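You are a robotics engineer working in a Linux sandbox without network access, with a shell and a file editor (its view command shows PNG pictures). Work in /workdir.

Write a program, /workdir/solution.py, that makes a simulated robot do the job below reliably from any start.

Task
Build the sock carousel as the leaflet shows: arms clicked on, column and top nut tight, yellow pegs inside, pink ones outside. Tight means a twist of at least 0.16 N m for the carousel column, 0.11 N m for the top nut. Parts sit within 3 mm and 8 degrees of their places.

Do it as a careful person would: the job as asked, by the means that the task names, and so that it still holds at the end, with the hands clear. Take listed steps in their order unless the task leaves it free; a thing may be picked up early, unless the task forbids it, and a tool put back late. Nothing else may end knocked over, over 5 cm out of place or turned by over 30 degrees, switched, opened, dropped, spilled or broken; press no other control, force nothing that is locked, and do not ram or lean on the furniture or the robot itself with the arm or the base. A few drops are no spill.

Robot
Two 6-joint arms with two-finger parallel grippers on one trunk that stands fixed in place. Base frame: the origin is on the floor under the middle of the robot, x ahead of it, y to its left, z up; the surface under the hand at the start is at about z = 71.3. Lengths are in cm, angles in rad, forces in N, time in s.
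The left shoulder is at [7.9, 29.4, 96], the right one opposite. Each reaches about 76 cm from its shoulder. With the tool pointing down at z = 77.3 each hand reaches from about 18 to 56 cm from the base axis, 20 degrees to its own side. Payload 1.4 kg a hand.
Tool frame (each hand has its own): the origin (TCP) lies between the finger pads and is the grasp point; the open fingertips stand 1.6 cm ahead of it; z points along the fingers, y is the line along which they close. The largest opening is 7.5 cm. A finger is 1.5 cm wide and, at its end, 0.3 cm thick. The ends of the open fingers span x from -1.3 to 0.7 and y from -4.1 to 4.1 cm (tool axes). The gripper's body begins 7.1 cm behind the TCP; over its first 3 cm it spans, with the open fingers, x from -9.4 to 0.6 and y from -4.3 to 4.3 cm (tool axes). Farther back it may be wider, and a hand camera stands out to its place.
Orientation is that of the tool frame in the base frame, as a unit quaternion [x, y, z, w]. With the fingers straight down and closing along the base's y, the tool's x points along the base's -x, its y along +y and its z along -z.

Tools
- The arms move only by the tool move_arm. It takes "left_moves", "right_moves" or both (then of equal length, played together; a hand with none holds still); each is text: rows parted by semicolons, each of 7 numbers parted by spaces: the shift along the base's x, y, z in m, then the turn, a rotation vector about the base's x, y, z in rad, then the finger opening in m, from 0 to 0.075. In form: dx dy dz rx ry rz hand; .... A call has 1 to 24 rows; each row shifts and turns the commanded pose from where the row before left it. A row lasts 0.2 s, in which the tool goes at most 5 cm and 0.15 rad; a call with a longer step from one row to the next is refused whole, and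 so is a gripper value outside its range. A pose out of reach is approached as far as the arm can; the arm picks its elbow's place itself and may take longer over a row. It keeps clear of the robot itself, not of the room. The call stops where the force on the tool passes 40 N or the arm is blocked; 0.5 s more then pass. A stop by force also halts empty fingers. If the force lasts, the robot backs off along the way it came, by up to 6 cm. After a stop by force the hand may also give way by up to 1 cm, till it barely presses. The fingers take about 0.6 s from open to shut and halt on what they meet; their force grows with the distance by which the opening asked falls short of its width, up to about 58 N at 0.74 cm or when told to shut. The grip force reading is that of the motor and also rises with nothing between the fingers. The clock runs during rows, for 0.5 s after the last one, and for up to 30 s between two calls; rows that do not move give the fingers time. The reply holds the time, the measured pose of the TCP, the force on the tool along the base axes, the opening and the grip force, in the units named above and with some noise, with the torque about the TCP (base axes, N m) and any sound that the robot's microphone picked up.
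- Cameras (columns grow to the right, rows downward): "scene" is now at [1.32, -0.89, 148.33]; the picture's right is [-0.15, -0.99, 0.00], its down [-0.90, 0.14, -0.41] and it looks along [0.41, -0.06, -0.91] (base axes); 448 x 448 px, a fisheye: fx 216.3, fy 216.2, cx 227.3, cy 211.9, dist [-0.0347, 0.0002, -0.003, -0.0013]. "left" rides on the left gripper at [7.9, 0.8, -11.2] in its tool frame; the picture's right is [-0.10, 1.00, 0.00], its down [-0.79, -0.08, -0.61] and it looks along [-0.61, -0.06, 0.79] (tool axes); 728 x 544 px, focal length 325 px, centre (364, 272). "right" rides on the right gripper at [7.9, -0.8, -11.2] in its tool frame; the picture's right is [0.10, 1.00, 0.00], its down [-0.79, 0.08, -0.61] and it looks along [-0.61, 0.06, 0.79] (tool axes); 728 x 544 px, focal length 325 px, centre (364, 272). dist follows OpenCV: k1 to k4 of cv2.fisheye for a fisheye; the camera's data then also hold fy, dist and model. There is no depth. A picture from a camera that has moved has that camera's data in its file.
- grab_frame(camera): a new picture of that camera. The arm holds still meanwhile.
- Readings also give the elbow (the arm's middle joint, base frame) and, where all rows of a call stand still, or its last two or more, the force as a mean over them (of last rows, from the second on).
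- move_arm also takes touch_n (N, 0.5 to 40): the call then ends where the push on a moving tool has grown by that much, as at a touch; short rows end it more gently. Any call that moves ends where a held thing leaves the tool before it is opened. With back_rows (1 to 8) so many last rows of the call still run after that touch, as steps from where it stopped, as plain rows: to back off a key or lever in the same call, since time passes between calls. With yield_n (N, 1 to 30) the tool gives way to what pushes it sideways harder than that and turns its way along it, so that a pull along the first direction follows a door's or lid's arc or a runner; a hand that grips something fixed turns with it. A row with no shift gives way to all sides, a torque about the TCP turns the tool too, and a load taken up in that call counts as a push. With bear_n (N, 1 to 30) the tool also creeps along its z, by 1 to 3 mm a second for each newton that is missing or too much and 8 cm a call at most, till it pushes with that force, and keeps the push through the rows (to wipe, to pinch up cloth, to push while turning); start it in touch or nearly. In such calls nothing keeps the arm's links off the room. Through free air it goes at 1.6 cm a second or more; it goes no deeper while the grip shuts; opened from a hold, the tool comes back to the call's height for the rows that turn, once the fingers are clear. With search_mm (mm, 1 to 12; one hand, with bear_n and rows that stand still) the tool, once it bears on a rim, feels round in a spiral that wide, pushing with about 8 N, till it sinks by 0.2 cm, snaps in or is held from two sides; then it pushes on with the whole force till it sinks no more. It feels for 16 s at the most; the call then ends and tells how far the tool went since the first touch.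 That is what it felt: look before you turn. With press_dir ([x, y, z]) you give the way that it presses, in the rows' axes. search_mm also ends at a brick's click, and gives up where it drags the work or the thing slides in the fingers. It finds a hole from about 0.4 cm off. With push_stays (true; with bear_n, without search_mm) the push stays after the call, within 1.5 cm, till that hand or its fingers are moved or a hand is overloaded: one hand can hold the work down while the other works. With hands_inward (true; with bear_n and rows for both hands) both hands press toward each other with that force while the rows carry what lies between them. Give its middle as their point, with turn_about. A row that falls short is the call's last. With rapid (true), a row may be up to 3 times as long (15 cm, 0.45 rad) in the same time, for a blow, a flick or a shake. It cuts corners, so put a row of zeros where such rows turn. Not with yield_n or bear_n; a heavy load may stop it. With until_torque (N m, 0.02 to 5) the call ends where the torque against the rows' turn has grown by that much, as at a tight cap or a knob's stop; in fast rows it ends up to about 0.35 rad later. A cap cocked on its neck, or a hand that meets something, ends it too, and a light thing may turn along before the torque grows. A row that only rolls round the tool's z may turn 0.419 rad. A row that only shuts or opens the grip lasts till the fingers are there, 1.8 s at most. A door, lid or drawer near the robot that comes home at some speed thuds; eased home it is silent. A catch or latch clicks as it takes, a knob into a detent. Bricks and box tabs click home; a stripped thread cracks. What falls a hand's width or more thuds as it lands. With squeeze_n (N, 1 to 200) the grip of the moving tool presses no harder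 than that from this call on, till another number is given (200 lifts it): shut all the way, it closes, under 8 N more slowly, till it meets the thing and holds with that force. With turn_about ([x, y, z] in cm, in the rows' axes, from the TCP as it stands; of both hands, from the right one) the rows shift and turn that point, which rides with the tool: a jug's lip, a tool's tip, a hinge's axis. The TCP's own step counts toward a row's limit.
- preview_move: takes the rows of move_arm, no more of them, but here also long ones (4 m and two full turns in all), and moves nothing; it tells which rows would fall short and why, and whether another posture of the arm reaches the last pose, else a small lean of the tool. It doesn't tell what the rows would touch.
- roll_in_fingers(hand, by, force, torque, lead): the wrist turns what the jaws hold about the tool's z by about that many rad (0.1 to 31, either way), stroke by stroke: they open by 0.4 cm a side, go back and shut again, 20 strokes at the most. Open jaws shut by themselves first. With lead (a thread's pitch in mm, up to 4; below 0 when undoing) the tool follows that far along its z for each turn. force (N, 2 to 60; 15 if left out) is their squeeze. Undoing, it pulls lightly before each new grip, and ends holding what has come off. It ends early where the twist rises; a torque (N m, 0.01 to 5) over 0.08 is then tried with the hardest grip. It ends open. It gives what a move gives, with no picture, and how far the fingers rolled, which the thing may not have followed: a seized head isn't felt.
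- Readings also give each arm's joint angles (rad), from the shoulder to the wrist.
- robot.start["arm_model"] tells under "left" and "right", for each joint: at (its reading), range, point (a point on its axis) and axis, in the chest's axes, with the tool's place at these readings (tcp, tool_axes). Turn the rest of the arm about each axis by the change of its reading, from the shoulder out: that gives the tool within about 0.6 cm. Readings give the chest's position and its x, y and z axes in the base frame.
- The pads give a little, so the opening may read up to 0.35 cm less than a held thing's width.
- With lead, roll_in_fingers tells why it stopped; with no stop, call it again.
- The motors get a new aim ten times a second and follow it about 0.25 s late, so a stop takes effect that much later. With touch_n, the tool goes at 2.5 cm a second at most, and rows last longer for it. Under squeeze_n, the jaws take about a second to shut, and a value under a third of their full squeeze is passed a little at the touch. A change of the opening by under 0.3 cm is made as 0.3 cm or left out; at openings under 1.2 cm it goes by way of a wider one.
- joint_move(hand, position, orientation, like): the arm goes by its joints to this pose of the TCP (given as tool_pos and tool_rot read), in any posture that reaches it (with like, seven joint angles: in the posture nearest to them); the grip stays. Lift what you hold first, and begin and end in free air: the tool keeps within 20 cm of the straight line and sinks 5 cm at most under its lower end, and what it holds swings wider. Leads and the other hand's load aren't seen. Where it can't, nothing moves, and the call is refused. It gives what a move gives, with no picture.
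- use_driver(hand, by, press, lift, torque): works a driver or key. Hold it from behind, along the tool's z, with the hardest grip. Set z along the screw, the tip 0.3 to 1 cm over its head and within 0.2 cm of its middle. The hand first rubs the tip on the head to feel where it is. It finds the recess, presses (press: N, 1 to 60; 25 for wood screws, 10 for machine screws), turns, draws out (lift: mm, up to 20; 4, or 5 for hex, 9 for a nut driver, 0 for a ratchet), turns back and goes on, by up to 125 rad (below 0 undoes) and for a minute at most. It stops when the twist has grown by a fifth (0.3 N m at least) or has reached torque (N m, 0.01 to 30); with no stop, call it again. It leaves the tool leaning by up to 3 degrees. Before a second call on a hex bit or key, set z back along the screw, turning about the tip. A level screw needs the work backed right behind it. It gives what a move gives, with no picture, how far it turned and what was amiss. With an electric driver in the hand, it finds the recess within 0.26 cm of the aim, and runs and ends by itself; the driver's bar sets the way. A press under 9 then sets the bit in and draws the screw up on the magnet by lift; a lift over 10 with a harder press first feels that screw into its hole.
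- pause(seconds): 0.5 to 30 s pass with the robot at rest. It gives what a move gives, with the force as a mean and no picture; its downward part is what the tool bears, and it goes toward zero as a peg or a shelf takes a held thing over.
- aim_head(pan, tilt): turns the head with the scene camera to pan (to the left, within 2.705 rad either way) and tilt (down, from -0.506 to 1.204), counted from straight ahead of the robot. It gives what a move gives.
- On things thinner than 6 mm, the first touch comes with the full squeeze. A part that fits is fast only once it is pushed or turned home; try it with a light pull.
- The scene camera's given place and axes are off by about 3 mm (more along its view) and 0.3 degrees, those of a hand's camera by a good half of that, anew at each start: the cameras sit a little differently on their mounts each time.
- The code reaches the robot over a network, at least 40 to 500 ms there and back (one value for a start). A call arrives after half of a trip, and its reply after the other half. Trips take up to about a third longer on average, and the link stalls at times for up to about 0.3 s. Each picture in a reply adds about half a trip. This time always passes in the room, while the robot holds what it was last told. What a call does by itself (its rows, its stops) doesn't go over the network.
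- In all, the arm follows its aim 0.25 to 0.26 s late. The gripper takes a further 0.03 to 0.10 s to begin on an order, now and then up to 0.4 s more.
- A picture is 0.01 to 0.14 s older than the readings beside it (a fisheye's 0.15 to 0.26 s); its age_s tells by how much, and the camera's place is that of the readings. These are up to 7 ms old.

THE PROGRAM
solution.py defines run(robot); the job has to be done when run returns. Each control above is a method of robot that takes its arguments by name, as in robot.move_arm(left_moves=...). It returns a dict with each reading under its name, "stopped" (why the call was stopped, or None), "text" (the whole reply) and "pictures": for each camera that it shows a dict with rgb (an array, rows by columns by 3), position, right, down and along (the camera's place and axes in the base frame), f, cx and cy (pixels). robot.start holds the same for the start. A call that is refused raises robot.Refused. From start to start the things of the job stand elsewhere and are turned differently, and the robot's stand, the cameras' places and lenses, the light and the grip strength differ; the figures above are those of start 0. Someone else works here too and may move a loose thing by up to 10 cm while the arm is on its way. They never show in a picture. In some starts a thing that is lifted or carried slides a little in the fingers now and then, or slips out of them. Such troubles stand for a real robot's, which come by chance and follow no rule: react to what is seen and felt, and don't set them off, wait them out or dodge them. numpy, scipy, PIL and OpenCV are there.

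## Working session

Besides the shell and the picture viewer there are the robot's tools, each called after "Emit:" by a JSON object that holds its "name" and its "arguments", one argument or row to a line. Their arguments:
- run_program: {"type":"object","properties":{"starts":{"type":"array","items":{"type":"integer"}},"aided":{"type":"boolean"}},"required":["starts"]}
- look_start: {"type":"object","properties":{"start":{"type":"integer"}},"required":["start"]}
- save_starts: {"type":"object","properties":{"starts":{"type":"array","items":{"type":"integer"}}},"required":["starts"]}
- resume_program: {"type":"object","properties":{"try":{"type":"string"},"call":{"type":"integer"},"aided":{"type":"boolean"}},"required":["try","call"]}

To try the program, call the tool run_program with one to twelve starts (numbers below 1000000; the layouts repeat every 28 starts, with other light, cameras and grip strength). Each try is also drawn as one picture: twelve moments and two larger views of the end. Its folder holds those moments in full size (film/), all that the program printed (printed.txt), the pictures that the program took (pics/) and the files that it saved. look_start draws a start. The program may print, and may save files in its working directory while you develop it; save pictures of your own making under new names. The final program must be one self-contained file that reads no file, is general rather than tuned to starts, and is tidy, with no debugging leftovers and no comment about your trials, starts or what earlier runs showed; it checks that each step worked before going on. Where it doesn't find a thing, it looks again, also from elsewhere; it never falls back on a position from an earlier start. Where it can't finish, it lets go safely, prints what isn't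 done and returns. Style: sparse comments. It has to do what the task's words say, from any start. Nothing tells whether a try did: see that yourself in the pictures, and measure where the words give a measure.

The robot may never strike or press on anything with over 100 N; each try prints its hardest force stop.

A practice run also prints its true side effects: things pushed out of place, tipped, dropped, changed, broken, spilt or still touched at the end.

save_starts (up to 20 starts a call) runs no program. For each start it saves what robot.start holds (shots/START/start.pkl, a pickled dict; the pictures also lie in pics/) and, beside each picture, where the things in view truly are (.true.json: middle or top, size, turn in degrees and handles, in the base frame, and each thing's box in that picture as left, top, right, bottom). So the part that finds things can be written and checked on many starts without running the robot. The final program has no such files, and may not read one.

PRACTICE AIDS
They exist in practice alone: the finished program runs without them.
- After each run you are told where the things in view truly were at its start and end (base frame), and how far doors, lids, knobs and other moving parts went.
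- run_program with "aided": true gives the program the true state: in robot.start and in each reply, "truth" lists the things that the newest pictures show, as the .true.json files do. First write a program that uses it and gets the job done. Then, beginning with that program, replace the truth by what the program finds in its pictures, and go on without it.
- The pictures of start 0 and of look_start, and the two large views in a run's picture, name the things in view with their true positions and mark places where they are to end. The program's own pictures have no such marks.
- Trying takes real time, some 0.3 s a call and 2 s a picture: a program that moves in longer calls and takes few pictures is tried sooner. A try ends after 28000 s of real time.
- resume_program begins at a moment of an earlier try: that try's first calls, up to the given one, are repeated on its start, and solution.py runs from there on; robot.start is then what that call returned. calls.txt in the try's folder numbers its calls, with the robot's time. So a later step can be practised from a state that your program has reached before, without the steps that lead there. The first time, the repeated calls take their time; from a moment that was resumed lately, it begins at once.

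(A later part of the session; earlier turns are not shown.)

```bash
cd /workdir && cat dev/src/e_space.py dev/src/f_hand.py | head -c 29500
```

```text
# ---------------------------------------------------------------- free space

def skin(solid, sides, spacing):
    """Points over the side faces of a lofted solid."""
    levels, points = solid.reshape(-1, sides, 3), []
    for low, high in zip(levels, levels[1:]):
        for outline in np.linspace(low, high, int(np.ceil(abs(high[0, 2] - low[0, 2]) / spacing)) + 1):
            for a, b in zip(outline, np.roll(outline, -1, 0)):
                points.append(np.linspace(a, b, int(np.ceil(length(b - a) / spacing)), endpoint=False))
    points = np.vstack(points)
    return points[np.unique(np.round(points / (0.4 * spacing)), axis=0, return_index=True)[1]]


def cloud(shape, spacing):
    return np.vstack([skin(solid, (solid[:, 2] == solid[0, 2]).sum(), spacing) for solid in shape.solids])


def box_points(low, high, spacing):
    ticks = [np.linspace(a, b, int(np.ceil((b - a) / spacing)) + 1) for a, b in zip(low, high)]
    points = np.stack(np.meshgrid(*ticks), -1).reshape(-1, 3)
    return points[((points == low) | (points == high)).any(1)]


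FINGER_POINTS = {side: np.vstack([skin(solid, 4, spacing)
                                  for solid, spacing in zip(finger.solids, (0.6, 0.8, 1.1, 1.6))])
                 for side, finger in FINGERS.items()}
BODY_POINTS = np.vstack([box_points((-10.3, -5, -8.6), (0.6, 5, -5.9), 1.7),
                         carry(pose([8.6, 0, -12], -0.66 * Y),
                               box_points((-1.25, -2.1, -1.25), (1.25, 2.1, 1.25), 1.4)),
                         np.linspace((-1, 0, -13), (7, 0, -12), 6),
                         *[ring(3.2, z, 8) - 4.4 * X for z in (-11, -14, -17)]])
MOTOR_POINTS = box_points((-10.5, -3.2, -4.5), (3.2, 3.2, 2.3), 3.5)
GUARDED_POINTS = np.vstack([(9.6, 0, -11.5), *(np.linspace((0.2, 3.9 * side, 1.3), (x, 6 * side, -6.3), 4)
                                               for side in (-1, 1) for x in (0.3, -8.9))])
SIGHT_LINES = np.linspace([(7.9, 0, -17), (7.9, 0, -13.6)], (1.5, 0, -2), 14).reshape(-1, 3)
BALL = 4 * np.array([X, -X, Y, -Y, -Z])
WIDE = 7.5
TRUNK = np.array([16.2, 43.5, 86.5])
CHEST = Shape().solid(oblong(15.6, 42, 0), oblong(15.6, 42, 85.3))
MARGINS = (0.1, 0.3, 0.6, 1.0, 2.0)


def hand_points(opening, *more):
    return np.vstack([points + side * opening / 2 * Y for side, points in FINGER_POINTS.items()] + [BODY_POINTS, *more])


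def pad_points(opening):
    return np.vstack([points[points[:, 1] == 0][::2] + side * opening / 2 * Y
                      for side, points in FINGER_POINTS.items()])


def arm_points(links, points):
    limbs = [carry(links[3], BALL)] + [point(links[2], share * FOREARM * Z)[..., None, :] + BALL
                                       for share in (0.4, 0.7)]
    return np.concatenate([carry(links[-1], points), carry(links[4], MOTOR_POINTS)] + limbs, -2)


class Heights:
    """The height of whatever stands on each spot, widened by each of MARGINS."""
    STEP, CORNER, SIZE = 0.2, np.array([-20.0, -95.0]), (600, 900)

    def __init__(self, ground, bodies=()):
        self.top = ground.copy()
        for shape, frame in bodies:
            for solid in shape.solids:
                points = carry(frame, solid)
                cells = (points[:, :2] - self.CORNER) / self.STEP
                low = np.floor(cells.min(0)).astype(int).clip(0, np.array(self.SIZE) - 1)
                patch = self.top[low[0]:int(cells[:, 0].max()) + 2, low[1]:int(cells[:, 1].max()) + 2]
                mask = np.zeros(patch.shape, np.uint8)
                if mask.size:
                    cv2.fillConvexPoly(mask, cv2.convexHull(np.int32((cells - low)[:, ::-1] * 16)), 1, cv2.LINE_8, 4)
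                    patch[mask > 0] = np.maximum(patch[mask > 0], points[:, 2].max())
        self.layers = np.array([cv2.dilate(self.top, cv2.getStructuringElement(
            cv2.MORPH_ELLIPSE, (2 * int(margin / self.STEP + 0.1) + 1,) * 2)) for margin in MARGINS])

    @classmethod
    def ground(cls, room, arms):
        spots = np.dstack(np.meshgrid(*map(np.arange, cls.SIZE), indexing='ij')) * cls.STEP + cls.CORNER
        table, sheet = ((spots - frame[:2, 3]) @ frame[:2, :2] for frame in (room.table, room.leaflet))
        top = np.where((table[..., 0] < room.low[0] - 8) | (table[..., 1] > room.high[1] + 2), TABLE + 5, TABLE)
        leaning = (sheet[..., 0] > -0.4) & (sheet[..., 1] > -LEAFLET_HALF - 0.5)
        slope = TABLE + np.minimum(0.7 + LEAFLET_TOP / LEAFLET_DEPTH * sheet[..., 0], 30)
        top[leaning] = np.maximum(top, slope)[leaning]
        top[(table[..., 0] > room.high[0] - 0.5) | (table[..., 1] < room.low[1] + 0.5)] = 250
        top[(np.abs(spots) < TRUNK[:2]).all(-1)] = TRUNK[2]
        for arm in arms:
            top[length(spots - arm.shoulder[:2, 3]) < 8.5] = 101.5
        top[length(spots) < 8.5] = 250
        return np.float32(top)

    def free(self, points):
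        """For each of MARGINS, which of the points keep clear by it."""
        cells = np.round((points[..., :2] - self.CORNER) / self.STEP).astype(int).clip(0, np.array(self.SIZE) - 1)
        index = cells[..., 0] * self.SIZE[1] + cells[..., 1]
        for margin, layer in zip(MARGINS, self.layers):
            top = layer.ravel()[index]
            yield margin, points[..., 2] > top + np.where(top > TABLE, margin, min(margin, 0.1))

    def clearance(self, points):
        """The largest of MARGINS by which a set of points keeps clear, or 0; over the last two axes."""
        return np.max([margin * free.all(-1) for margin, free in self.free(points)], 0)

    def crowding(self, points):
        return sum((~free).sum(-1) / margin for margin, free in self.free(points))

    def arm_clearance(self, arm, joints, points):
        """Like clearance, for a whole arm. The robot also refuses poses that meet its trunk by its own reckoning."""
        links, allowed = arm.links(np.nan_to_num(joints)), arm.leeway(joints) > 0
        if (links[-1][..., 0, 3] < 34).any():
            guarded = carry(arm.read_tool(np.nan_to_num(joints)), GUARDED_POINTS)
            allowed &= (np.abs(guarded) > TRUNK + [1, 1, 0.5]).any(-1).all(-1)
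        return self.clearance(arm_points(links, points)) * allowed


# ---------------------------------------------------------------- ways to hold a part

@dataclass
class Grips:
    """Tool poses in a part's frame, with the width held and the lean away from straight above."""
    frames: np.ndarray
    widths: np.ndarray
    leans: np.ndarray
    costs: np.ndarray

    def __getitem__(self, index):
        return Grips(self.frames[index], self.widths[index], self.leans[index], self.costs[index])

    def __add__(self, other):
        return Grips(*map(np.concatenate, zip(vars(self).values(), vars(other).values())))

    def leaning(self, least, most):
        return self[np.abs(np.degrees(self.leans) - (least + most) / 2) < (most - least) / 2 + 0.5]

    def openings(self, play):
        return np.minimum(self.widths + play * (self.widths > 0), WIDE)


def pinches(place, width, leans, floor=-9.0, pad=(-0.2, 0, 0.7), turn=0.0, cost=0.0):
    """Grips that put a spot of the pads on place; the fingertips stay above floor."""
    leans = np.radians(leans)
    frames = pose(place, turn * Z) @ about(Y, PI - leans) @ pose(-np.array(pad))
    frames[:, 2, 3] += np.maximum(0, floor - carry(frames, FINGERS[1].solids[0])[..., 2].min(1))
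    return Grips(frames, np.full(len(leans), width), leans, cost + 0.5 * leans ** 2)


def touches(leans, rolls):
    """Grips that put the lowest spot of the shut fingertips on the origin."""
    leans, rolls = np.radians(list(product(leans, rolls))).T
    frames = about(Y, PI - leans) @ about(Z, rolls)
    tips = carry(frames, oblong(0.57, 0.3, 1.6, -0.13))
    share = np.exp(-20 * tips[..., 2:])
    frames[:, :3, 3] = -(share * tips).sum(1) / share.sum(1)
    return Grips(frames, 0 * leans, leans, 0.5 * leans ** 2)


def lying_pinches(leans, turn, z=4.65, widths=(1.98, 1.38), cost=0.0):
    """Fingertip grips on a peg that lies on either of its sides; with no turn they point toward its tip."""
    grips = []
    for (rest, _, _), width in zip(PEG_RESTS[1:], widths):
        frame = shifted(lying_at(PEGS['pink'], rest, 0, np.zeros(3)), -TABLE * Z)
        grips.append(pinches(point(frame, z * Z) * (X + Y), width, leans, 0.2, TIPS, heading(-frame[:3, 2]) + turn,
                             cost))
        grips[-1].frames = inverse(frame) @ grips[-1].frames
    return grips[0] + grips[1]


def edge_pinches(tilt):
    """Fingertip grips on the upper edge of an arm that is tilted so about its length."""
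    grips = sum((pinches((x, 0, 0.55), ARM_TOP, [0, 20, 40], pad=TIPS, turn=turn) for x in (-2, 2) for turn in (0, PI)),
                NO_GRIPS)
    return replace(grips, frames=pose(ARM_TOP / 2 * Z, -tilt * X) @ grips.frames)


def variants(kind, frame):
    """The poses that are the same to a gripper."""
    return frame @ about(Z, yaws(1 if kind is ARM else 2 if kind in PEGS.values() else 36, 2 * PI))


FLAT_LEANS = [-30, -15, 0, 10, 20, 30, 40, 46, 52, 57]
PEG_LEANS = [-30, -15, 0, 10, 20, 30, 40, 50, 60]
SIDE_LEANS = [side * lean for side in (-1, 1) for lean in (30, 40, 50, 60, 68, 75, 90, 102, 115, 130)]
CROSS_LEANS = [side * lean for side in (-1, 1) for lean in (50, 70, 90, 110, 130)]
TIPS = (-0.1, 0, 1.2)
NO_GRIPS = touches([0], [0])[:0]
PEG_GRIPS = (pinches((0, 0, 4.8), 1.38, PEG_LEANS, PEG_NECK + 0.35)
             + pinches((0, 0, 4.8), 1.98, PEG_LEANS, PEG_NECK + 0.35, turn=PI / 2, cost=2.5))
PEG_GRIPS.costs += np.minimum(4 * (PEG_GRIPS.leans - 0.25) ** 2, 2.5) + 3 * (PEG_GRIPS.leans < 0)
COLUMN_GRIPS = pinches((0, 0, 7.0), 2.85, [0], pad=(0, 0, 0.8)) + pinches((0, 0, 5.5), 2.85, SIDE_LEANS,
                                                                          pad=(-0.4, 0, 0.6))
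HUB_GRIPS, NUT_GRIPS = pinches((0, 0, 0.5), 5.8, FLAT_LEANS, 0.2), pinches((0, 0, 1.0), 2.85, FLAT_LEANS, 0.5)
ARM_GRIPS = pinches((PIN_HOLE + 0.2, 0, 0.5), 1.8, FLAT_LEANS, 0.2)
REVERSE_GRIPS = pinches((PIN_HOLE + 0.8, 0, 0.5), 1.8, FLAT_LEANS, 0.2, turn=PI, cost=0.9)
RAISING = lying_pinches([-32, -27], PI) + lying_pinches([42, 47, 52, 57], 0, cost=5)
# grips for fitting a part: the camera sees both the part and its slot
GRIPS = {COLUMN: COLUMN_GRIPS.leaning(0, 90), HUB: HUB_GRIPS.leaning(0, 57), NUT: NUT_GRIPS.leaning(0, 57),
         ARM: ARM_GRIPS.leaning(-15, 52) + REVERSE_GRIPS.leaning(0, 52),
         **dict.fromkeys(PEGS.values(), PEG_GRIPS.leaning(-15, 60) + lying_pinches([-32, -27], PI, cost=3))}
# grips for moving a part about on the table
CARRIES = {COLUMN: sum((pinches((0, 0, z), 2.85, CROSS_LEANS, pad=TIPS, cost=0.7) for z in (2.2, 4.5, 6.8)),
                       COLUMN_GRIPS),
           HUB: HUB_GRIPS + pinches((-0.45, 0, 0.7), 5.75, FLAT_LEANS[-4:], 0.2, TIPS, cost=0.7),
           NUT: NUT_GRIPS + pinches((-0.3, 0, 1.5), 2.75, FLAT_LEANS[-6:] + [62], 0.5, TIPS, cost=0.7),
           ARM: sum([pinches((x, 0, 0.5), 1.8, FLAT_LEANS[1::2], 0.2, turn=turn) for x in (-1.5, 1, 3.8)
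                     for turn in (0, PI)]
                    + [pinches((4.3 * side, 0, 0.6), 1.8, FLAT_LEANS[-4:], 0.2, TIPS, PI * (side > 0), 0.7)
                       for side in (-1, 1)],
                    ARM_GRIPS + REVERSE_GRIPS),
           **dict.fromkeys(PEGS.values(), RAISING + lying_pinches([0, 25], 0) + lying_pinches([0, 25, 47, 57], PI)
                           + lying_pinches([0, 20, 35, 47, 57], PI / 2, PEG_TOP / 2, (PEG_TOP, PEG_TOP), 3))}
END_GRIPS = sum((pinches((x, 0, 0.5), 1.8, FLAT_LEANS, 0.2, turn=turn) for x in (-4.1, 4.1) for turn in (0, PI)),
                NO_GRIPS)
EDGE_GRIPS = edge_pinches(-PI / 2) + edge_pinches(PI / 2)
PEG_CARRIES = sum((pinches((0, 0, 4.95), width, [59, 63, 66], PEG_NECK, TIPS, turn, 1 + turn / 2)
                   for width, turn in ((1.38, 0), (1.98, PI / 2))), replace(PEG_GRIPS, costs=0.3 * PEG_GRIPS.costs))
# how a standing peg comes to rest between the pads: its turn and its width there
PEG_HOLDS = [(0, 1.38), (PI / 2, 1.98), (1, 2.3), (-1, 2.3)]
TOUCHES = touches([0], [0]) + touches([15, 30, 40, 46, 52], [0, -60, 60])
LONG_TOUCHES = TOUCHES + touches([46, 52, 57], [-90, 90])
FLAT_TOUCHES = LONG_TOUCHES + touches([65, 72, 79], [-90, -60, 60, 90])
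STRADDLES = pinches((2, 0, 0.2), 2.4, [-15, 0, 15, 30, 45]) + pinches((2, 0, 0.2), 2.4, [-15, 0, 15, 30, 45], turn=PI)


@dataclass
class Handle:
    """Where and how the shut fingertips drag a part, by how much, and the share of their way that it follows."""
    spots: np.ndarray
    grips: Grips
    spans: tuple
    share: float = 1.0
    push: float = 2.5
    hooks: bool = False
    cost: float = 3.0
    upright: bool = True


HANDLES = {HUB: [Handle(np.array([HUB_TOP * Z]), TOUCHES, (3, 6, 9, 12)),
                 Handle(ring(0.9, HUB_TOP + 0.3, 6), LONG_TOUCHES, (3,), 0.6)],
           NUT: [Handle(ring(2.0, NUT_TOP - 0.4, 12), LONG_TOUCHES, (3, 6), push=0.8, hooks=True),
                 Handle(ring(0.7, NUT_TOP, 8), LONG_TOUCHES, (3,), 0.4)],
           ARM: [Handle(np.array([(0, 2.4, 0.55), (0, -2.4, 0.55), (6.4, 0, 0.55), (-6.4, 0, 0.55)]), LONG_TOUCHES,
                        (4, 7, 10),
                        push=0.8, hooks=True),
                 Handle(np.outer(list(PEG_HOLES.values()), X) + ARM_TOP * Z, TOUCHES, (3, 6), cost=6)],
           **dict.fromkeys(PEGS.values(), [Handle(np.array([PEG_TOP * Z]), FLAT_TOUCHES, (6,), push=1.5, cost=15),
                                           Handle(ring(0.5, 3, 4), FLAT_TOUCHES, (3,), 0.6, 1.5, cost=8,
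                                                  upright=False)])}


@dataclass
class Move:
    """Carrying a part with one grip from source to target; index is its slot, unless it is only set down again."""
    cost: float
    part: Part
    hand: 'Hand'
    grip: Grips
    source: np.ndarray
    target: np.ndarray
    index: int = None
    spin: float = 0.0
    handle: Handle = None

    @property
    def way(self):
        return self.handle.share * (self.target - self.source)[:3, 3]

    def settled(self, width):
        """This move, after the pads have turned a standing peg so that it shows this width."""
        planned, askew = heading(self.grip.frames[0, :3, 1]) - PI / 2, gap(self.source, self.part.frame)[5]
        turn, width = min(PEG_HOLDS, key=lambda hold: abs(hold[1] - 0.08 - width)
                          + 0.05 * abs(wrap(hold[0] - planned - askew, PI)))
        back = about(Z, wrap(planned - turn, PI))
        grip = replace(self.grip, frames=inverse(back) @ self.grip.frames, widths=np.array([width]))
        return replace(self, grip=grip, source=self.source @ back, target=self.target @ back)


# ---------------------------------------------------------------- moving a hand

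FRICTION = np.array([0.0075, 0.019, 0.011, 0.0095, 0.0125, 0.0125])
STIFFNESS = np.array([70, 70, 60, 10, 10, 10])
PLAY = np.array([0.003, 0.003, 0.002, 0.002, 0.003, 0.003])
SCATTER = np.array([0.0018, 0.004, 0.0035, 0.003, 0.002, 0.0015])
SHOULDER = np.eye(6)[1]
JOINT_SETS = np.array(list(np.ndindex((2,) * 6)))[1:]


def jacobian(joints):
    """How each joint moves the tool, in cm and rad."""
    frames = chain(joints)
    axes = np.stack([frame[..., :3, :3] @ axis for frame, axis in zip(frames, AXES)], -2)
    arms = np.stack([frames[-1][..., :3, 3] - frame[..., :3, 3] for frame in frames[:-1]], -2)
    return np.swapaxes(np.concatenate([np.cross(axes, arms), axes], -1), -1, -2)


def bend(joints, force):
    """The lead with which the soft joints make the tool press with this force."""
    return np.asarray(force) / 100 @ jacobian(joints)[..., :3, :] / STIFFNESS


@dataclass
class Load:
    """A part in the fingers; seat is its pose in the tool frame, taken is that pose as of the pick or the last slip."""
    kind: Kind
    seat: np.ndarray
    taken: np.ndarray
    width: float
    move: Move

    @property
    def points(self):
        return carry(self.seat, cloud(self.kind.shape, 0.8))


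class Hand(Linkage):
    """One arm in motion. Its joints stop short of their aim, so the aim runs ahead by a lead for each direction."""

    def __init__(self, robot, name):
        super().__init__(name, robot.start)
        self.robot, self.told, self.anchored, self.heard = robot, WIDE, False, ''
        self.reading, self.gears = np.zeros(6), np.zeros(6)
        self.load, self.last_held, self.failures = None, np.full(3, -100.0), []
        self.note(robot.start)
        self.aim = self.reading
        self.leads = self.usual_leads = np.array([-FRICTION, FRICTION])

    def note(self, reply):
        self.reply = reply
        self.heard += str(reply.get('heard') or '')
        self.read(self.from_reading(reply[self.name + '_joint angles']), read_pose(reply, self.name))
        self.width = reply[self.name + '_gripper_width']
        self.force = np.array(reply.get(self.name + '_mean force', reply[self.name + '_wrist_force']))
        self.torque = np.array(reply[self.name + '_torque'])
        if self.load:
            self.last_held = self.here[:3, 3]

    def read(self, joints, tool):
        """Joins the rounded readings of the joints and of the tool, and follows the play in the gears."""
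        scale = np.array([1 / 0.006] * 3 + [1 / 0.0006] * 3)
        rows = np.vstack([jacobian(joints) * scale[:, None], np.eye(6) / 0.0006])
        joints = joints + np.linalg.lstsq(rows, np.r_[gap(tool, self.read_tool(joints)) * scale, np.zeros(6)], None)[0]
        self.gears, self.reading = (self.gears + (joints - self.reading) / PLAY).clip(-1, 1), joints

    @property
    def joints(self):
        return self.reading + self.errors[24:] * self.gears

    @property
    def here(self):
        return self.tool(self.joints)

    def look(self):
        shot = self.robot.grab_frame(camera=self.name)['pictures'][self.name]
        self.read(self.reading, camera_pose(shot) @ inverse(self.mount))
        return self.develop(shot)

    def develop(self, shot):
        camera = self.here @ self.lens()
        grey = shot['rgb'][470:530, 280:460].reshape(-1, 3).mean(0)
        picture = Picture(shot['rgb'], camera, shot['f'], (shot['cx'] - 0.5, shot['cy'] - 0.5), grey)
        picture.view = View(self, self.reading, self.gears, camera)
        picture.cover_hand(self.here, self.width)
        return picture

    def send(self, aims, opening=None, **options):
        """Plays the aims as rows; tells whether all of them ran."""
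        if np.isnan(aims).any():
            raise Trouble('the %s hand does not reach so far' % self.name)
        self.told = self.told if opening is None else min(opening, WIDE)
        while len(aims):
            stops = np.vstack([self.aim, aims])
            tools = self.read_tool(stops)
            steps = gap(tools[1:], tools[:-1]) / (3 if options.get('rapid') else 1)
            counts = np.maximum(length(steps[:, :3]) / 4.5, length(steps[:, 3:]) / 0.14).astype(int) + 2
            aims = np.vstack([np.linspace(a, b, count)[1:] for a, b, count in zip(stops, stops[1:], counts)])
            batch, aims = np.vstack([self.aim, aims[:24]]), aims[24:]
            tools = self.read_tool(batch)
            rows = gap(tools[1:], tools[:-1]) * [0.01, 0.01, 0.01, 1, 1, 1]
            text = '; '.join(' '.join('%.6f' % value for value in (*row, self.told / 100)) for row in rows)
            self.aim = batch[-1]
            self.note(self.robot.move_arm(**{self.name + '_moves': text}, **options))
            if self.reply['stopped']:
                self.aim, self.anchored = self.reading, False
                return False
            if 'out of reach' in self.reply['text']:
                self.anchor()
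        return True

    def lead_along(self, path, slack=0.0015):
        aims, aim, at = [], self.joints + (self.aim - self.joints).clip(*self.leads), self.joints
        for stop in path:
            moves = np.abs(stop - at) > slack
            aim = np.where(moves, stop + np.where(stop > at, self.leads[1], self.leads[0]), aim)
            at = np.where(moves, stop, at)
            aims.append(aim)
        return np.array(aims)

    def follow(self, path, push=0.0, opening=None, way=-Z, **options):
        """Takes the tool along a path of joints, pressing along way with push; the fingers move first."""
        aims = np.clip(self.lead_along(path) + bend(path, push * way), self.low, self.high)
        if opening is not None and abs(min(opening, WIDE) - self.told) > 0.05:
            aims = np.vstack([self.aim, aims])
        return self.send(aims, opening, **options)

    def paced(self, start, end, pace):
        tools = self.read_tool(np.linspace(start, end, 9))
        steps = gap(tools[1:], tools[:-1])
        count = 8 * max(length(steps[:, :3]).max() / pace, length(steps[:, 3:]).max() / (0.03 * pace + 0.005))
        return np.linspace(start, end, int(count) + 2)[1:]

    def swing(self, *stops, pace=4.0, **options):
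        stops = [self.joints, *stops]
        return self.follow(np.vstack([self.paced(a, b, pace) for a, b in zip(stops, stops[1:])]), **options)

    def line(self, target, pace):
        """Joints that take the tool straight toward target, as far as the arm reaches."""
        start = self.tool(self.joints)
        step = gap(target, start)
        count = int(max(length(step[:3]) / pace, length(step[3:]) / 0.12)) + 1
        path = self.joints_for(nudge(start, np.outer(np.arange(count + 1) / count, step)))
        path = path[np.cumprod(self.leeway(path) > -0.02) > 0]
        return path[1:] if len(path) > 1 else self.joints[None]

    def slide(self, target, pace=1.5, **options):
        return self.follow(self.line(target, pace), **options)

    def lift(self, height, pace=1.5):
        """Straight up as far as the arm reaches, and the rest by the shoulder."""
        path = self.line(shifted(self.here, height * Z), pace)
        rest = (height + (self.here - self.tool(path[-1]))[2, 3]) / self.slopes(UPRIGHT)[2, 1]
        self.follow(np.vstack([path, self.paced(path[-1], path[-1] + rest * SHOULDER, pace)]))

    def stay(self, rows, opening=None, **options):
        return self.send(np.tile(self.aim, (rows, 1)), opening, **options)

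    def relax(self):
        """Takes the strain off the joints, so that nothing springs when the fingers open."""
        self.send(np.tile(self.joints + self.leads.mean(0), (2, 1)))

    def step_to(self, goal, least=0.0015):
        """A short step in free air, from which the leads are learnt. No aim stays where its joint is about to slip."""
        start, goal = self.joints, goal.clip(self.low + FRICTION, self.high - FRICTION)
        aims = self.lead_along(np.vstack([self.paced(start, goal, 0.8), goal, goal]), least)
        rest = goal + (aims[-1] - goal).clip(*(self.leads + np.outer([0.4, -0.4], FRICTION)))
        if not self.send(np.vstack([aims, rest]).clip(self.low, self.high)):
            raise Trouble('the %s hand has met something' % self.name)
        if 'out of reach' not in self.reply['text']:
            sent, moved = (np.outer([-1, 1], end - start) > least for end in (goal, self.joints))
            leads = self.leads + 0.6 * (goal - self.joints).clip(-0.01, 0.01) * sent
            self.leads = leads.clip(np.outer([-1.4, 0.6], FRICTION) - 0.007, np.outer([-0.6, 1.4], FRICTION) + 0.007)
            self.usual_leads = self.usual_leads + 0.12 * (self.leads - self.usual_leads) * (sent & moved)

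    def settle(self, target, within=0.1, tries=4):
        goal = self.line(target, 2.0)[-1]
        for _ in range(tries):
            miss = gap(self.tool(goal), self.here)
            if length(miss[:3]) + 4 * length(miss[3:]) > within + 0.02:
                self.step_to(goal)

    def slopes(self, tip):
        """How each joint moves a frame that rides on the tool."""
        return lever(self.here[:3, :3] @ tip[:3, 3]) @ both(self.base(self.errors)[:3, :3]) @ jacobian(self.joints)

    def miss(self, tip, rim, hover, weights):
        """How far tip is from hovering over rim so that the shoulder alone lowers it in, weighted along rim's axes."""
        way = self.slopes(tip)[:3, 1] / self.slopes(tip)[2, 1]
        weight = weights @ both(rim[:3, :3]).T
        weight[:, 2] -= weight[:, :2] @ way[:2] * bool(hover)
        return weight @ gap(shifted(rim, hover * way), self.here @ tip), weight @ self.slopes(tip)

    def trim(self, *aim, tries=4):
        """Takes out the miss with those joints that do it most exactly."""
        for _ in range(tries):
            miss, slopes = self.miss(*aim)
            if length(miss) < 0.8:
                break
            steps = np.linalg.pinv(slopes * JOINT_SETS[:, None]) @ miss
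            left = ((steps @ slopes.T - miss) ** 2).sum(1) + JOINT_SETS @ (length(slopes.T) * SCATTER) ** 2
            self.step_to(self.joints + steps[left.argmin()], 1e-4)

    def dip(self, tip, depth):
        """Lowers tip by the shoulder alone."""
        self.follow(self.joints - np.outer([0.5, 1, 1], depth / self.slopes(tip)[2, 1] * SHOULDER))

    def land(self, target):
        """Lowers the tool step by step until the load bears on something; gives its height over target."""
        for height in np.arange((self.here - target)[2, 3] - 0.3, -1.3, -0.3):
            before = self.here
            self.slide(shifted(target, height * Z))
            trace('   land', height, (self.here - target)[2, 3], self.force)
            if (before - self.here)[2, 3] < 0.12 and (self.here - target)[2, 3] > height + 0.35 * (height > 0.1):
                break
        self.relax()
        return (self.here - target)[2, 3]

    def points(self):
        return hand_points(self.width, self.load.points) if self.load else hand_points(self.width)

    def holds(self):
        return bool(self.load) and -0.5 < self.width - self.load.width < 0.35

    def check_load(self):
        if not self.holds():
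            raise Trouble('the %s is not held properly' % self.load.kind.name)

    def anchor(self):
        """Makes the aim known again after the robot has moved it by itself."""
        tool = self.read_tool(self.reading)
        self.aim, self.anchored = self.reading, False
        with suppress(self.robot.Refused):
            self.note(self.robot.joint_move(hand=self.name, position=list(tool[:3, 3]),
                                            orientation=list(Rotation.from_matrix(tool[:3, :3]).as_quat()),
                                            like=list(self.to_reading(self.aim))))
            self.anchored = True
```

```bash
cd /workdir && cat dev/src/g_job.py
```

```text
# ---------------------------------------------------------------- the job

def tool_pose(at, facing, tilt=0.0, roll=0.0):
    """Fingers down, leaning their tips by tilt toward the heading facing, and rolled about themselves."""
    return pose(at) @ about(Z, facing) @ about(Y, PI - tilt) @ about(Z, roll)


PARKED = np.array([-1.2, -0.15, 1.8, 1.49, 0, 0])


class Workplace:
    def __init__(self, robot):
        self.robot, self.random = robot, np.random.default_rng(1)
        self.hands = [Hand(robot, name) for name in ('left', 'right')]
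        self.carousel, self.tight, self.doubt = None, set(), 0
        self.tumbled, self.upturned, self.unseen = False, None, []
        for hand in self.hands:
            hand.anchor()
            hand.swing(np.r_[hand.aim[0], PARKED[1:]], self.parking(hand))
        robot.aim_head(pan=-0.15, tilt=0.95)
        self.room = Room(self.overview())
        self.ground = Heights.ground(self.room, self.hands)
        self.map = Map(self.room, self.hands)

    def overview(self):
        plan = plan_view(self.robot.grab_frame(camera='scene')['pictures']['scene'])
        plan.view = View(None, None, None, plan.camera)
        return plan

    def loose(self, kind):
        return kind.count - (self.carousel.count(kind) if self.carousel else 0)

    @staticmethod
    def parking(hand):
        return PARKED * [hand.side, 1, 1, 1, 1, 1]

    def heights(self, *without, spin=0.0):
        bodies = [(BERTH if part.kind in PEGS.values() and part.upright
                   and part.frame[2, 3] < TABLE + 0.3 else part.kind.shape,
                   part.frame) for part in self.map.parts if part not in without]
        return Heights(self.ground, bodies + (self.carousel.bodies(spin) if self.carousel else []))

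    @staticmethod
    def route(hand, goal, points, heights, margin):
        """Stops on a free way to goal: straight if it can be, else over higher or drawn-in postures."""
        def clear(a, b):
            path = hand.paced(a, b, 1.5)
            need = np.full(len(path), margin)
            need[:4], need[-4:] = min(margin, ends.get(id(a), margin)), min(margin, ends.get(id(b), margin))
            return (heights.arm_clearance(hand, path, points) >= np.maximum(need, MARGINS[0])).all()

        def above(joints):
            lifted = [hand.joints_for(shifted(hand.tool(joints), rise * Z)) for rise in (4, 9, 15)]
            raised = [joints - [0, bend, 0, 0, 0, 0] for bend in (0.15, 0.35)]
            drawn = [np.r_[joints[0], lift, 1.55, 1.3, 0, joints[5]] for lift in (0.1, -0.3)]
            return [joints] + [stop
                               for stop in lifted + raised + drawn if hand.leeway(stop) > 0.02 and clear(joints, stop)]
        start = hand.joints.copy()
        ends = {id(joints): float(heights.arm_clearance(hand, joints[None], points)[0]) for joints in (start, goal)}
        if clear(start, goal):
            return [goal]
        pairs = [(a, b) for b in above(goal) for a in above(start)]
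        for a, b in sorted(pairs, key=lambda ab: length(ab[0] - start) + length(ab[0] - ab[1]) + length(ab[1] - goal)):
            if clear(a, b):
                return [stop for stop in (a, b) if stop is not start and stop is not goal] + [goal]
        return None

    @staticmethod
    def draw_clear(hand, points, heights):
        """Takes an arm that has no room, or a load from under the carousel's arms, out into the open."""
        steps = np.arange(1, 13)[:, None]
        ways = np.vstack([outward(yaws(16, 2 * PI)), 0 * Z])[:, None] * steps + np.minimum(steps, 2) * Z
        joints = hand.joints_for(shifted(hand.here, ways))
        costs = 1 + heights.crowding(arm_points(hand.links(np.nan_to_num(joints)), points))
        costs = np.where(hand.leeway(joints) > -0.02, costs, np.inf).cumsum(1)
        costs[heights.arm_clearance(hand, joints, points) < 0.6] = np.inf
        way, step = np.unravel_index(costs.argmin(), costs.shape)
        if np.isfinite(costs[way, step]):
            hand.follow(joints[way, :step + 1])

    def park(self, hands):
        for hand in hands:
            if np.abs(hand.aim - self.parking(hand)).max() > 0.15:
                self.go(hand, self.parking(hand))
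            hand.anchored = False

    def travel(self, hand, goal, opening=None):
        self.park([other for other in self.hands if other is not hand])
        self.go(hand, goal, opening)

    def go(self, hand, goal, opening=None):
        if not hand.anchored:
            hand.anchor()
        hand.leads, heights, points = hand.usual_leads, self.heights(), hand.points()
        if opening is not None:
            points = hand_points(min(opening, WIDE))
            swept = np.vstack([hand_points(width) for width in np.linspace(hand.width, min(opening, WIDE), 6)])
            for _ in range(3):
                if heights.clearance(carry(hand.here, swept)) < 0.6:
                    hand.lift(2.5)
        if not heights.arm_clearance(hand, hand.joints[None], points)[0]:
            self.draw_clear(hand, points, heights)
        if hand.leeway(goal) < -0.02:
            raise Trouble('the %s arm does not reach so far' % hand.name)
        routes = (self.route(hand, goal, points, heights, margin) for margin in (2.0, 1.0, 0.6))
        stops = next(filter(None, routes), None)
        if not stops:
            raise NoWay('no free way for the %s arm' % hand.name)
        if not hand.swing(*stops, opening=opening):
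            raise Trouble('the %s arm was stopped: %s' % (hand.name, hand.reply['stopped']))

    def take_in(self, picture, slack):
        scene = picture.covered(self.carousel.pieces() if self.carousel else [], 0.2)
        blocks = detect(scene, self.room, slack, [BLOCK])
        known = [block for block in blocks if block.score > 0.7] or self.map.sure(BLOCK) * (slack < 1)
        behind = scene.covered([(BLOCK.shape, block.frame) for block in known], 0)
        kinds = [kind for kind in KINDS[:-1] if self.loose(kind)]
        strays = [kind for kind in kinds if slack < 1
                  and sum(part.merit > 0.75 and not part.perched for part in self.map.of(kind)) < self.loose(kind)]
        self.map.absorb(scene, detect(behind, self.room, slack, kinds, strays, self.tumbled) + blocks, slack)
        self.map.adjust()
        self.map.prune(self.loose)
        return scene

    def scan(self, hand):
        known = sum(view.arm is hand and len(view.notes) > 1 for view in self.map.views)
        return self.take_in(hand.look(), 1.0 if known < 2 else 0.6 if known < 5 else 0.25)

    def look_from(self, hand, joints):
        try:
            self.travel(hand, joints)
        except NoWay:
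            return
        self.scan(hand)

    def viewpoints(self, hand, spots, weights, size):
        """Free postures that look toward these spots, and which of the spots each one shows."""
        rng = self.random
        aims = rng.choice(spots, size, p=weights / weights.sum()) + rng.normal(size=(size, 3)) * [4, 4, 0]
        tools = (tool_pose(aims, heading(aims - hand.shoulder[:3, 3]), rng.uniform(-0.15, 0.95, size))
                 @ about(X, rng.normal(0, 0.25, size)) @ about(Z, rng.uniform(-1.7, 1.7, size))
                 @ pose(np.outer(rng.uniform(11, 20, size), -Z)))
        joints = hand.joints_for(tools)
        joints = joints[(hand.leeway(joints) > 0.06) & (tools[:, 2, 3] > TABLE + 10)]
        joints = joints[self.heights().arm_clearance(hand, joints + [0, 0.06, 0, 0, 0, 0], hand_points(WIDE)) >= 2]
        local = carry(inverse(hand.camera(joints, 0.0, hand.errors)), spots)
        across, down = (local[..., k] / np.maximum(local[..., 2], 0.1) for k in (0, 1))
        return joints, (np.abs(across) < 0.9) & (down > -0.7) & (down < -0.05) & (local[..., 2] < 33)

    def survey(self, hand, count):
        """Looks at the table from varied postures, chosen to show many parts and to tell the arm's errors apart."""
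        looks = np.array([part.looks for part in self.map.parts], float)
        joints, shows = self.viewpoints(hand, np.array([part.middle for part in self.map.parts]), 1 + 0 * looks, 1500)
        trials = hand.errors + np.vstack([np.zeros(len(ERROR_SPREAD)), np.diag(ERROR_SPREAD) * 1e-3])
        cameras = hand.camera(joints[:, None], 0.0, trials)
        slopes = gap(cameras[:, 1:], cameras[:, :1]) * 1e3 * [1, 1, 1, 25, 25, 25] / 0.15
        slopes *= (np.minimum(shows.sum(1), 4)[:, None, None] / 4) ** 2
        known, chosen = np.eye(len(ERROR_SPREAD)), []
        for _ in range(count):
            gain = np.linalg.slogdet(np.eye(6) + np.swapaxes(slopes, 1, 2) @ np.linalg.inv(known) @ slopes)[1]
            best = np.argmax(gain + shows @ (1.5 / (1 + looks) ** 2))
            known, looks = known + slopes[best] @ slopes[best].T, looks + shows[best]
            chosen.append(best)
        for step in range(count):
            best = min(chosen, key=lambda k: -shows[k].sum() if step < 2 else length(joints[k] - hand.aim))
            chosen.remove(best)
            self.look_from(hand, joints[best])

    def search(self, kind, count, looks):
        """Looks round the table until so many parts of this kind are known, first where the head sees their colour."""
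        if len(self.map.sure(kind)) >= count:
            return True
        self.park(self.hands)
        plan = self.take_in(self.overview(), 0.3)
        plan = plan.covered([(part.kind.shape, part.frame)
                             for part in self.map.parts if part.looks and part.merit > 0.5], 0.7)
        spots = box_points((10, -85, TABLE + 1), (85, 45, TABLE + 1), 2.5)
        spots = spots[self.room.holds(spots, 0.5)]
        colour = plan.masks[kind.colour] & plan.free & ~plan.draw(LEAFLET, self.room.leaflet)
        weights = 0.004 + cv2.blur(np.float32(colour), (17, 17))[plan.index(spots)]
        for hand in self.hands:
            weights += 0.03 * np.exp(-(length((spots - hand.last_held)[:, :2]) / 12) ** 2)
        for part in self.map.of(kind):
            if part not in self.map.sure(kind):
                weights += 0.3 * np.exp(-(length((spots - part.middle)[:, :2]) / 3) ** 2)
        for _ in range(looks):
            options = [(hand, *view) for hand in self.hands
                       for view in zip(*self.viewpoints(hand, spots, weights, 300))]
            hand, joints, shows = max(options, key=lambda option: option[2] @ weights)
            self.look_from(hand, joints)
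            weights[shows] *= 0.35
            trace('search', kind.name, len(self.map.sure(kind)), count)
            if len(self.map.sure(kind)) >= count:
                return True
        return False

    @staticmethod
    def access(hand, frames, grips, heights, picking, rise=4.0):
        """For each grip, the cost of the best of these part poses (inf if none can be served), and that pose."""
        tools = (frames[:, None] @ grips.frames).reshape(-1, 4, 4)
        ways = -6 * tools[:, :3, 2] if picking else np.tile(rise * Z, (len(tools), 1))
        joints = hand.joints_for(shifted(tools[:, None], ways[:, None] * np.array([[0], [0.25], [0.6], [1]])))
        leeway = hand.leeway(joints).min(1).reshape(len(frames), -1)
        joints = joints.reshape(*leeway.shape, 4, 6)
        guess = 0.04 / np.maximum(leeway, 1e-3) + 0.1 * (joints[..., 0, 4:] ** 2).sum(-1)
        guess += 0.1 / (joints[..., 2].min(-1) - 0.3) ** 2
        for failure in hand.failures:
            guess += 6 * np.exp(-(length(joints[..., 0, :] - failure) / 0.3) ** 2)
        guess[leeway < 0.015] = np.inf
        if picking or not grips.widths.any():
            guess += 2.5 * (heights.clearance(carry(tools, SIGHT_LINES)) == 0).reshape(guess.shape)
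        costs = np.full(len(grips.widths), np.inf)
        chosen = np.zeros(len(costs), int)
        for k, opening in enumerate(grips.openings(1.8 if picking else 1.1)):
            points = hand_points(opening, pad_points(grips.widths[k]))
            order = np.argsort(guess[:, k])[:np.isfinite(guess[:, k]).sum()]
            order = order[heights.clearance(carry(tools.reshape(*leeway.shape, 4, 4)[order, k], points)) > 0]
            for batch in np.array_split(order, len(order) // 6 + 1):
                if len(batch) and guess[batch[0], k] + 0.15 < costs[k]:
                    room = heights.arm_clearance(hand, joints[batch, k], points).min(1)
                    total = np.where(room > 0, guess[batch, k] + 0.3 / (room + 0.05), np.inf)
                    if total.min() < costs[k]:
                        costs[k], chosen[k] = total.min(), batch[total.argmin()]
        return costs, frames[chosen]

    def free_spots(self, heights, radius):
        """Places on the table with room round them, those in easy reach of both arms first."""
        room = cv2.distanceTransform(np.uint8(heights.top <= TABLE), cv2.DIST_L2, 5)[::5, ::5] * heights.STEP
        spots = np.c_[np.argwhere(room > -1) * 5 * heights.STEP + heights.CORNER, np.full(room.size, TABLE)]
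        reach = np.array([length((spots - hand.shoulder[:3, 3])[:, :2]) for hand in self.hands])
        score = np.minimum(room.ravel(), radius + 4) - 0.2 * np.abs(reach.min(0) - 36) - 0.1 * reach.max(0)
        score -= 0.5 * np.maximum(0, 28 - spots[:, 0])
        score[(room.ravel() < radius + 0.5) | (reach.min(0) > 56) | ~self.room.holds(spots, radius + 1.5)] = -np.inf
        chosen = []
        while np.isfinite(score.max()) and len(chosen) < 14:
            chosen.append(spots[score.argmax()])
            score[length(spots - chosen[-1]) < 5] = -np.inf
        return chosen

    def stages(self, kind, source, heights):
        """Poses in which a part from source can be set down on the way: standing, or lying as it does."""
        here = point(source, kind.shape.middle)
        rests = [rest for rest, _, _ in kind.rests if rest[2, 2] > 0.9 or abs(rest[2, :3] @ source[2, :3]) > 0.7]
        spots = self.free_spots(heights, 2.5) + [here] * bool(self.room.holds(here, 3))
        shape = cloud(kind.shape, 0.8)
        for spot in spots:
            for rest in rests:
                upright = rest[2, 2] > 0.9
                turns = yaws(1 if upright and kind in (COLUMN, HUB, NUT) else 12, 2 * PI)
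                for yaw in turns[:6 if upright and kind.fold == 2 else 12]:
                    frame = lying_at(kind, rest, yaw, spot)
                    points = carry(frame, shape)
                    if heights.clearance(points + 0.2 * Z) >= 1 and self.room.holds(points, 1.5).all():
                        yield frame

    def pick_costs(self, hand, part, grips, heights):
        """Like access; a peg or a lying column may also be gripped askew, since the pads turn it true."""
        sources = variants(part.kind, part.frame)
        levels = np.round(point(grips.frames, 0.9 * Z)[:, 2]) * (not part.upright)
        costs, chosen = self.access(hand, sources, grips, heights, True)
        fees = (1.3, 3.5, 7, 9)[:4 if grips is PEG_CARRIES else 2]
        fees = fees if part.kind in PEGS.values() else (5, 7) * (part.kind is COLUMN and not part.upright)
        for (turn, fee), level in product(zip((0.3, 0.5, 0.65, 0.8), fees), set(levels[grips.widths < 5])):
            if (costs + grips.costs).min() > fee + 1:
                rows, pivot = np.flatnonzero((levels == level) & (grips.widths < 5)), point(part.frame, level * Z)
                frames = np.vstack([pose(pivot, side * turn * Z) @ pose(-pivot) @ sources for side in (-1, 1)])
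                askew, turned = self.access(hand, frames, grips[rows], heights, True)
                better = askew + fee < costs[rows]
                costs[rows[better]], chosen[rows[better]] = askew[better] + fee, turned[better]
        return costs, chosen

    def direct(self, part, ends, heights):
        """The moves that take a part straight to one of the ends, which are moves without a source."""
        for hand in self.hands:
            own = [end for end in ends if end.hand is hand]
            if own:
                grips = sum((end.grip for end in own[1:]), own[0].grip)
                for end, cost, source in zip(own, *self.pick_costs(hand, part, grips, heights)):
                    if np.isfinite(cost):
                        yield replace(end, cost=end.cost + cost, part=part, source=source)

    def holds_on(self, part, heights):
        """For each hand, the best grips that it can take on a part where it lies, with their costs and sources."""
        grips = (PEG_CARRIES if part.kind in PEGS.values() and part.upright
                 else EDGE_GRIPS if part.kind.on_edge(part.frame) else CARRIES[part.kind])
        for hand in self.hands:
            costs, sources = self.pick_costs(hand, part, grips, heights)
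            order = np.argsort(costs + grips.costs)[:min(10, np.isfinite(costs).sum())]
            if len(order):
                yield hand, grips[order], (costs + grips.costs)[order], sources[order]

    def grip_cost(self, part, heights):
        return min((costs[0] for _, _, costs, _ in self.holds_on(part, heights)), default=FAR)

    def detours(self, part, onward):
        """Moves that set a part down elsewhere; onward gives the cost of going on from a pose."""
        kind, heights = part.kind, self.heights(part)
        holds = list(self.holds_on(part, heights))
        stages = list(self.stages(kind, part.frame, heights)) if holds else []
        moves, fee = [], DETOUR - 0.3 + 3 * (kind in PEGS.values())
        for index in self.random.permutation(len(stages))[:150]:
            options = []
            for hand, grips, costs, sources in holds:
                down, targets = self.access(hand, variants(kind, stages[index]), grips, heights, False)
                k = np.argmin(costs + 2 * down)
                options.append(Move(fee + costs[k] + 2 * down[k], part, hand, grips[[k]], sources[k], targets[k]))
            move = min(options, key=lambda option: option.cost)
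            if np.isfinite(move.cost):
                moves.append(replace(move, cost=move.cost + onward(move.target)))
            if sum(move.cost < FAR for move in moves) >= 10:
                break
        return moves

    def remoteness(self, place):
        return abs(min(length((place - hand.shoulder[:3, 3])[:2]) for hand in self.hands) - 42)

    def drags(self, part, heights):
        """Moves that slide a part over the table with the shut fingertips; a peg is laid down by that."""
        if part.kind not in HANDLES or part.perched:
            return
        body, points = carry(part.frame, cloud(part.kind.shape, 0.8)) + 0.2 * Z, hand_points(0)
        ways = outward(yaws(16, 2 * PI) + heading(part.frame[:3, 0]))[:, None] * np.arange(1, 13)[:, None]
        swept = body + ways[:, :, None]
        free = (heights.clearance(swept) >= np.minimum(0.1 * np.arange(1, 13), 0.6)) & self.room.holds(swept, 0).all(-1)
        for hand, handle in product(self.hands, HANDLES[part.kind]):
            grips, spots = handle.grips, carry(part.frame, handle.spots)
            for spot in spots[(spots[:, 2] > part.middle[2]
                               + 0.2 * (not part.upright)) & (handle.upright == part.upright)]:
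                inward = (part.middle - spot) * (X + Y)
                behind, beside = ways[:, 0] @ unit(inward), length(np.cross(ways[:, 0], inward))
                rows = np.flatnonzero(free[:, 2] & ((behind > 0) & (beside < 1) | (not handle.hooks)))
                if not len(rows) or length((spot - hand.shoulder[:3, 3])[:2]) > 79:
                    continue
                costs, sources = self.access(hand, pose(spot) @ about(Z, yaws(24, 2 * PI)), grips, heights, False)
                for k in np.argsort(costs + grips.costs)[:min(2, np.isfinite(costs).sum())]:
                    joints = hand.joints_for(shifted(sources[k] @ grips.frames[k], ways[rows] - 0.4 * handle.hooks * Z))
                    room = np.minimum.accumulate(heights.arm_clearance(hand, joints, points) * free[rows], 1)
                    for row, step in np.argwhere(room > 0):
                        if step + 1 in handle.spans:
                            cost = handle.cost + costs[k] + grips.costs[k] + 0.3 / (room[row, step] + 0.05)
                            cost += (1 - handle.share) * (3 - behind[rows[row]] + self.random.random())
                            target = shifted(sources[k], ways[rows[row], step])
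                            yield Move(cost, part, hand, grips[[k]], sources[k], target, handle=handle)

    def shifts(self, part, onward):
        """The most promising drags, with the cost of going on; toward the edge of reach only as a last resort."""
        best = {}
        for move in sorted(self.drags(part, self.heights(part)), key=lambda option: -option.cost):
            best[tuple(np.round(move.way, 1))] = move
        moves = sorted(best.values(), key=lambda move: move.cost + 0.3 * self.remoteness(part.middle + move.way))
        for move in moves[:24]:
            cost = move.cost + onward(shifted(part.frame, move.way))
            recedes = self.remoteness(part.middle + move.way) > max(self.remoteness(part.middle), 18)
            if cost < FAR or not recedes:
                yield replace(move, cost=cost + FAR * recedes)

    def outlook(self, part):
        """A function that tells how hard the part is to grip in a pose, once all is gone but the finished carousel."""
        blocks = [(BLOCK.shape, block.frame) for block in self.map.of(BLOCK)]
        heights = Heights(self.ground, [(ENVELOPE, self.carousel.frame)] + blocks)
        return lambda frame: self.grip_cost(replace(part, frame=frame), heights)

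    def clearings(self, part):
        """Moves that take a neighbour out of the way of a part that no hand can get at."""
        def effort(*gone):
            heights = self.heights(part, *gone)
            gains = ((move, self.remoteness(part.middle) - self.remoteness(part.middle + move.way))
                     for move in self.drags(part, heights))
            return min([costs[0] for _, _, costs, _ in self.holds_on(part, heights)]
                       or [FAR + move.cost - gain for move, gain in gains if gain > 1] or [np.inf])
        blockers = [other for other in self.map.parts if other is not part and other.kind in GRIPS
                    and length(other.middle - part.middle) < 24]
        least = effort(*blockers)
        trace('clearings', least, effort())
        if effort() <= least + 3:
            return []
        for other in sorted(blockers, key=lambda other: -length(other.middle - part.middle)):
            if effort(*(rest for rest in blockers if rest is not other)) <= least + 3:
                blockers.remove(other)
        moves = []
        for other in blockers:
            outlook = self.outlook(other)
            moves += self.detours(other, lambda frame: outlook(frame) + max(0, 22 - length(frame[:3, 3] - part.middle)))
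        return moves


DETOUR, SPIN, FAR = 2.0, 1.2, 30.0
BERTH = Shape().solid(*rounded_box((1.4, 1.1, 1.0), 0.6, PEG_TOP - 0.65))
ENVELOPE = Shape().solid(ring(11.3, 0), ring(11.3, 15))
```

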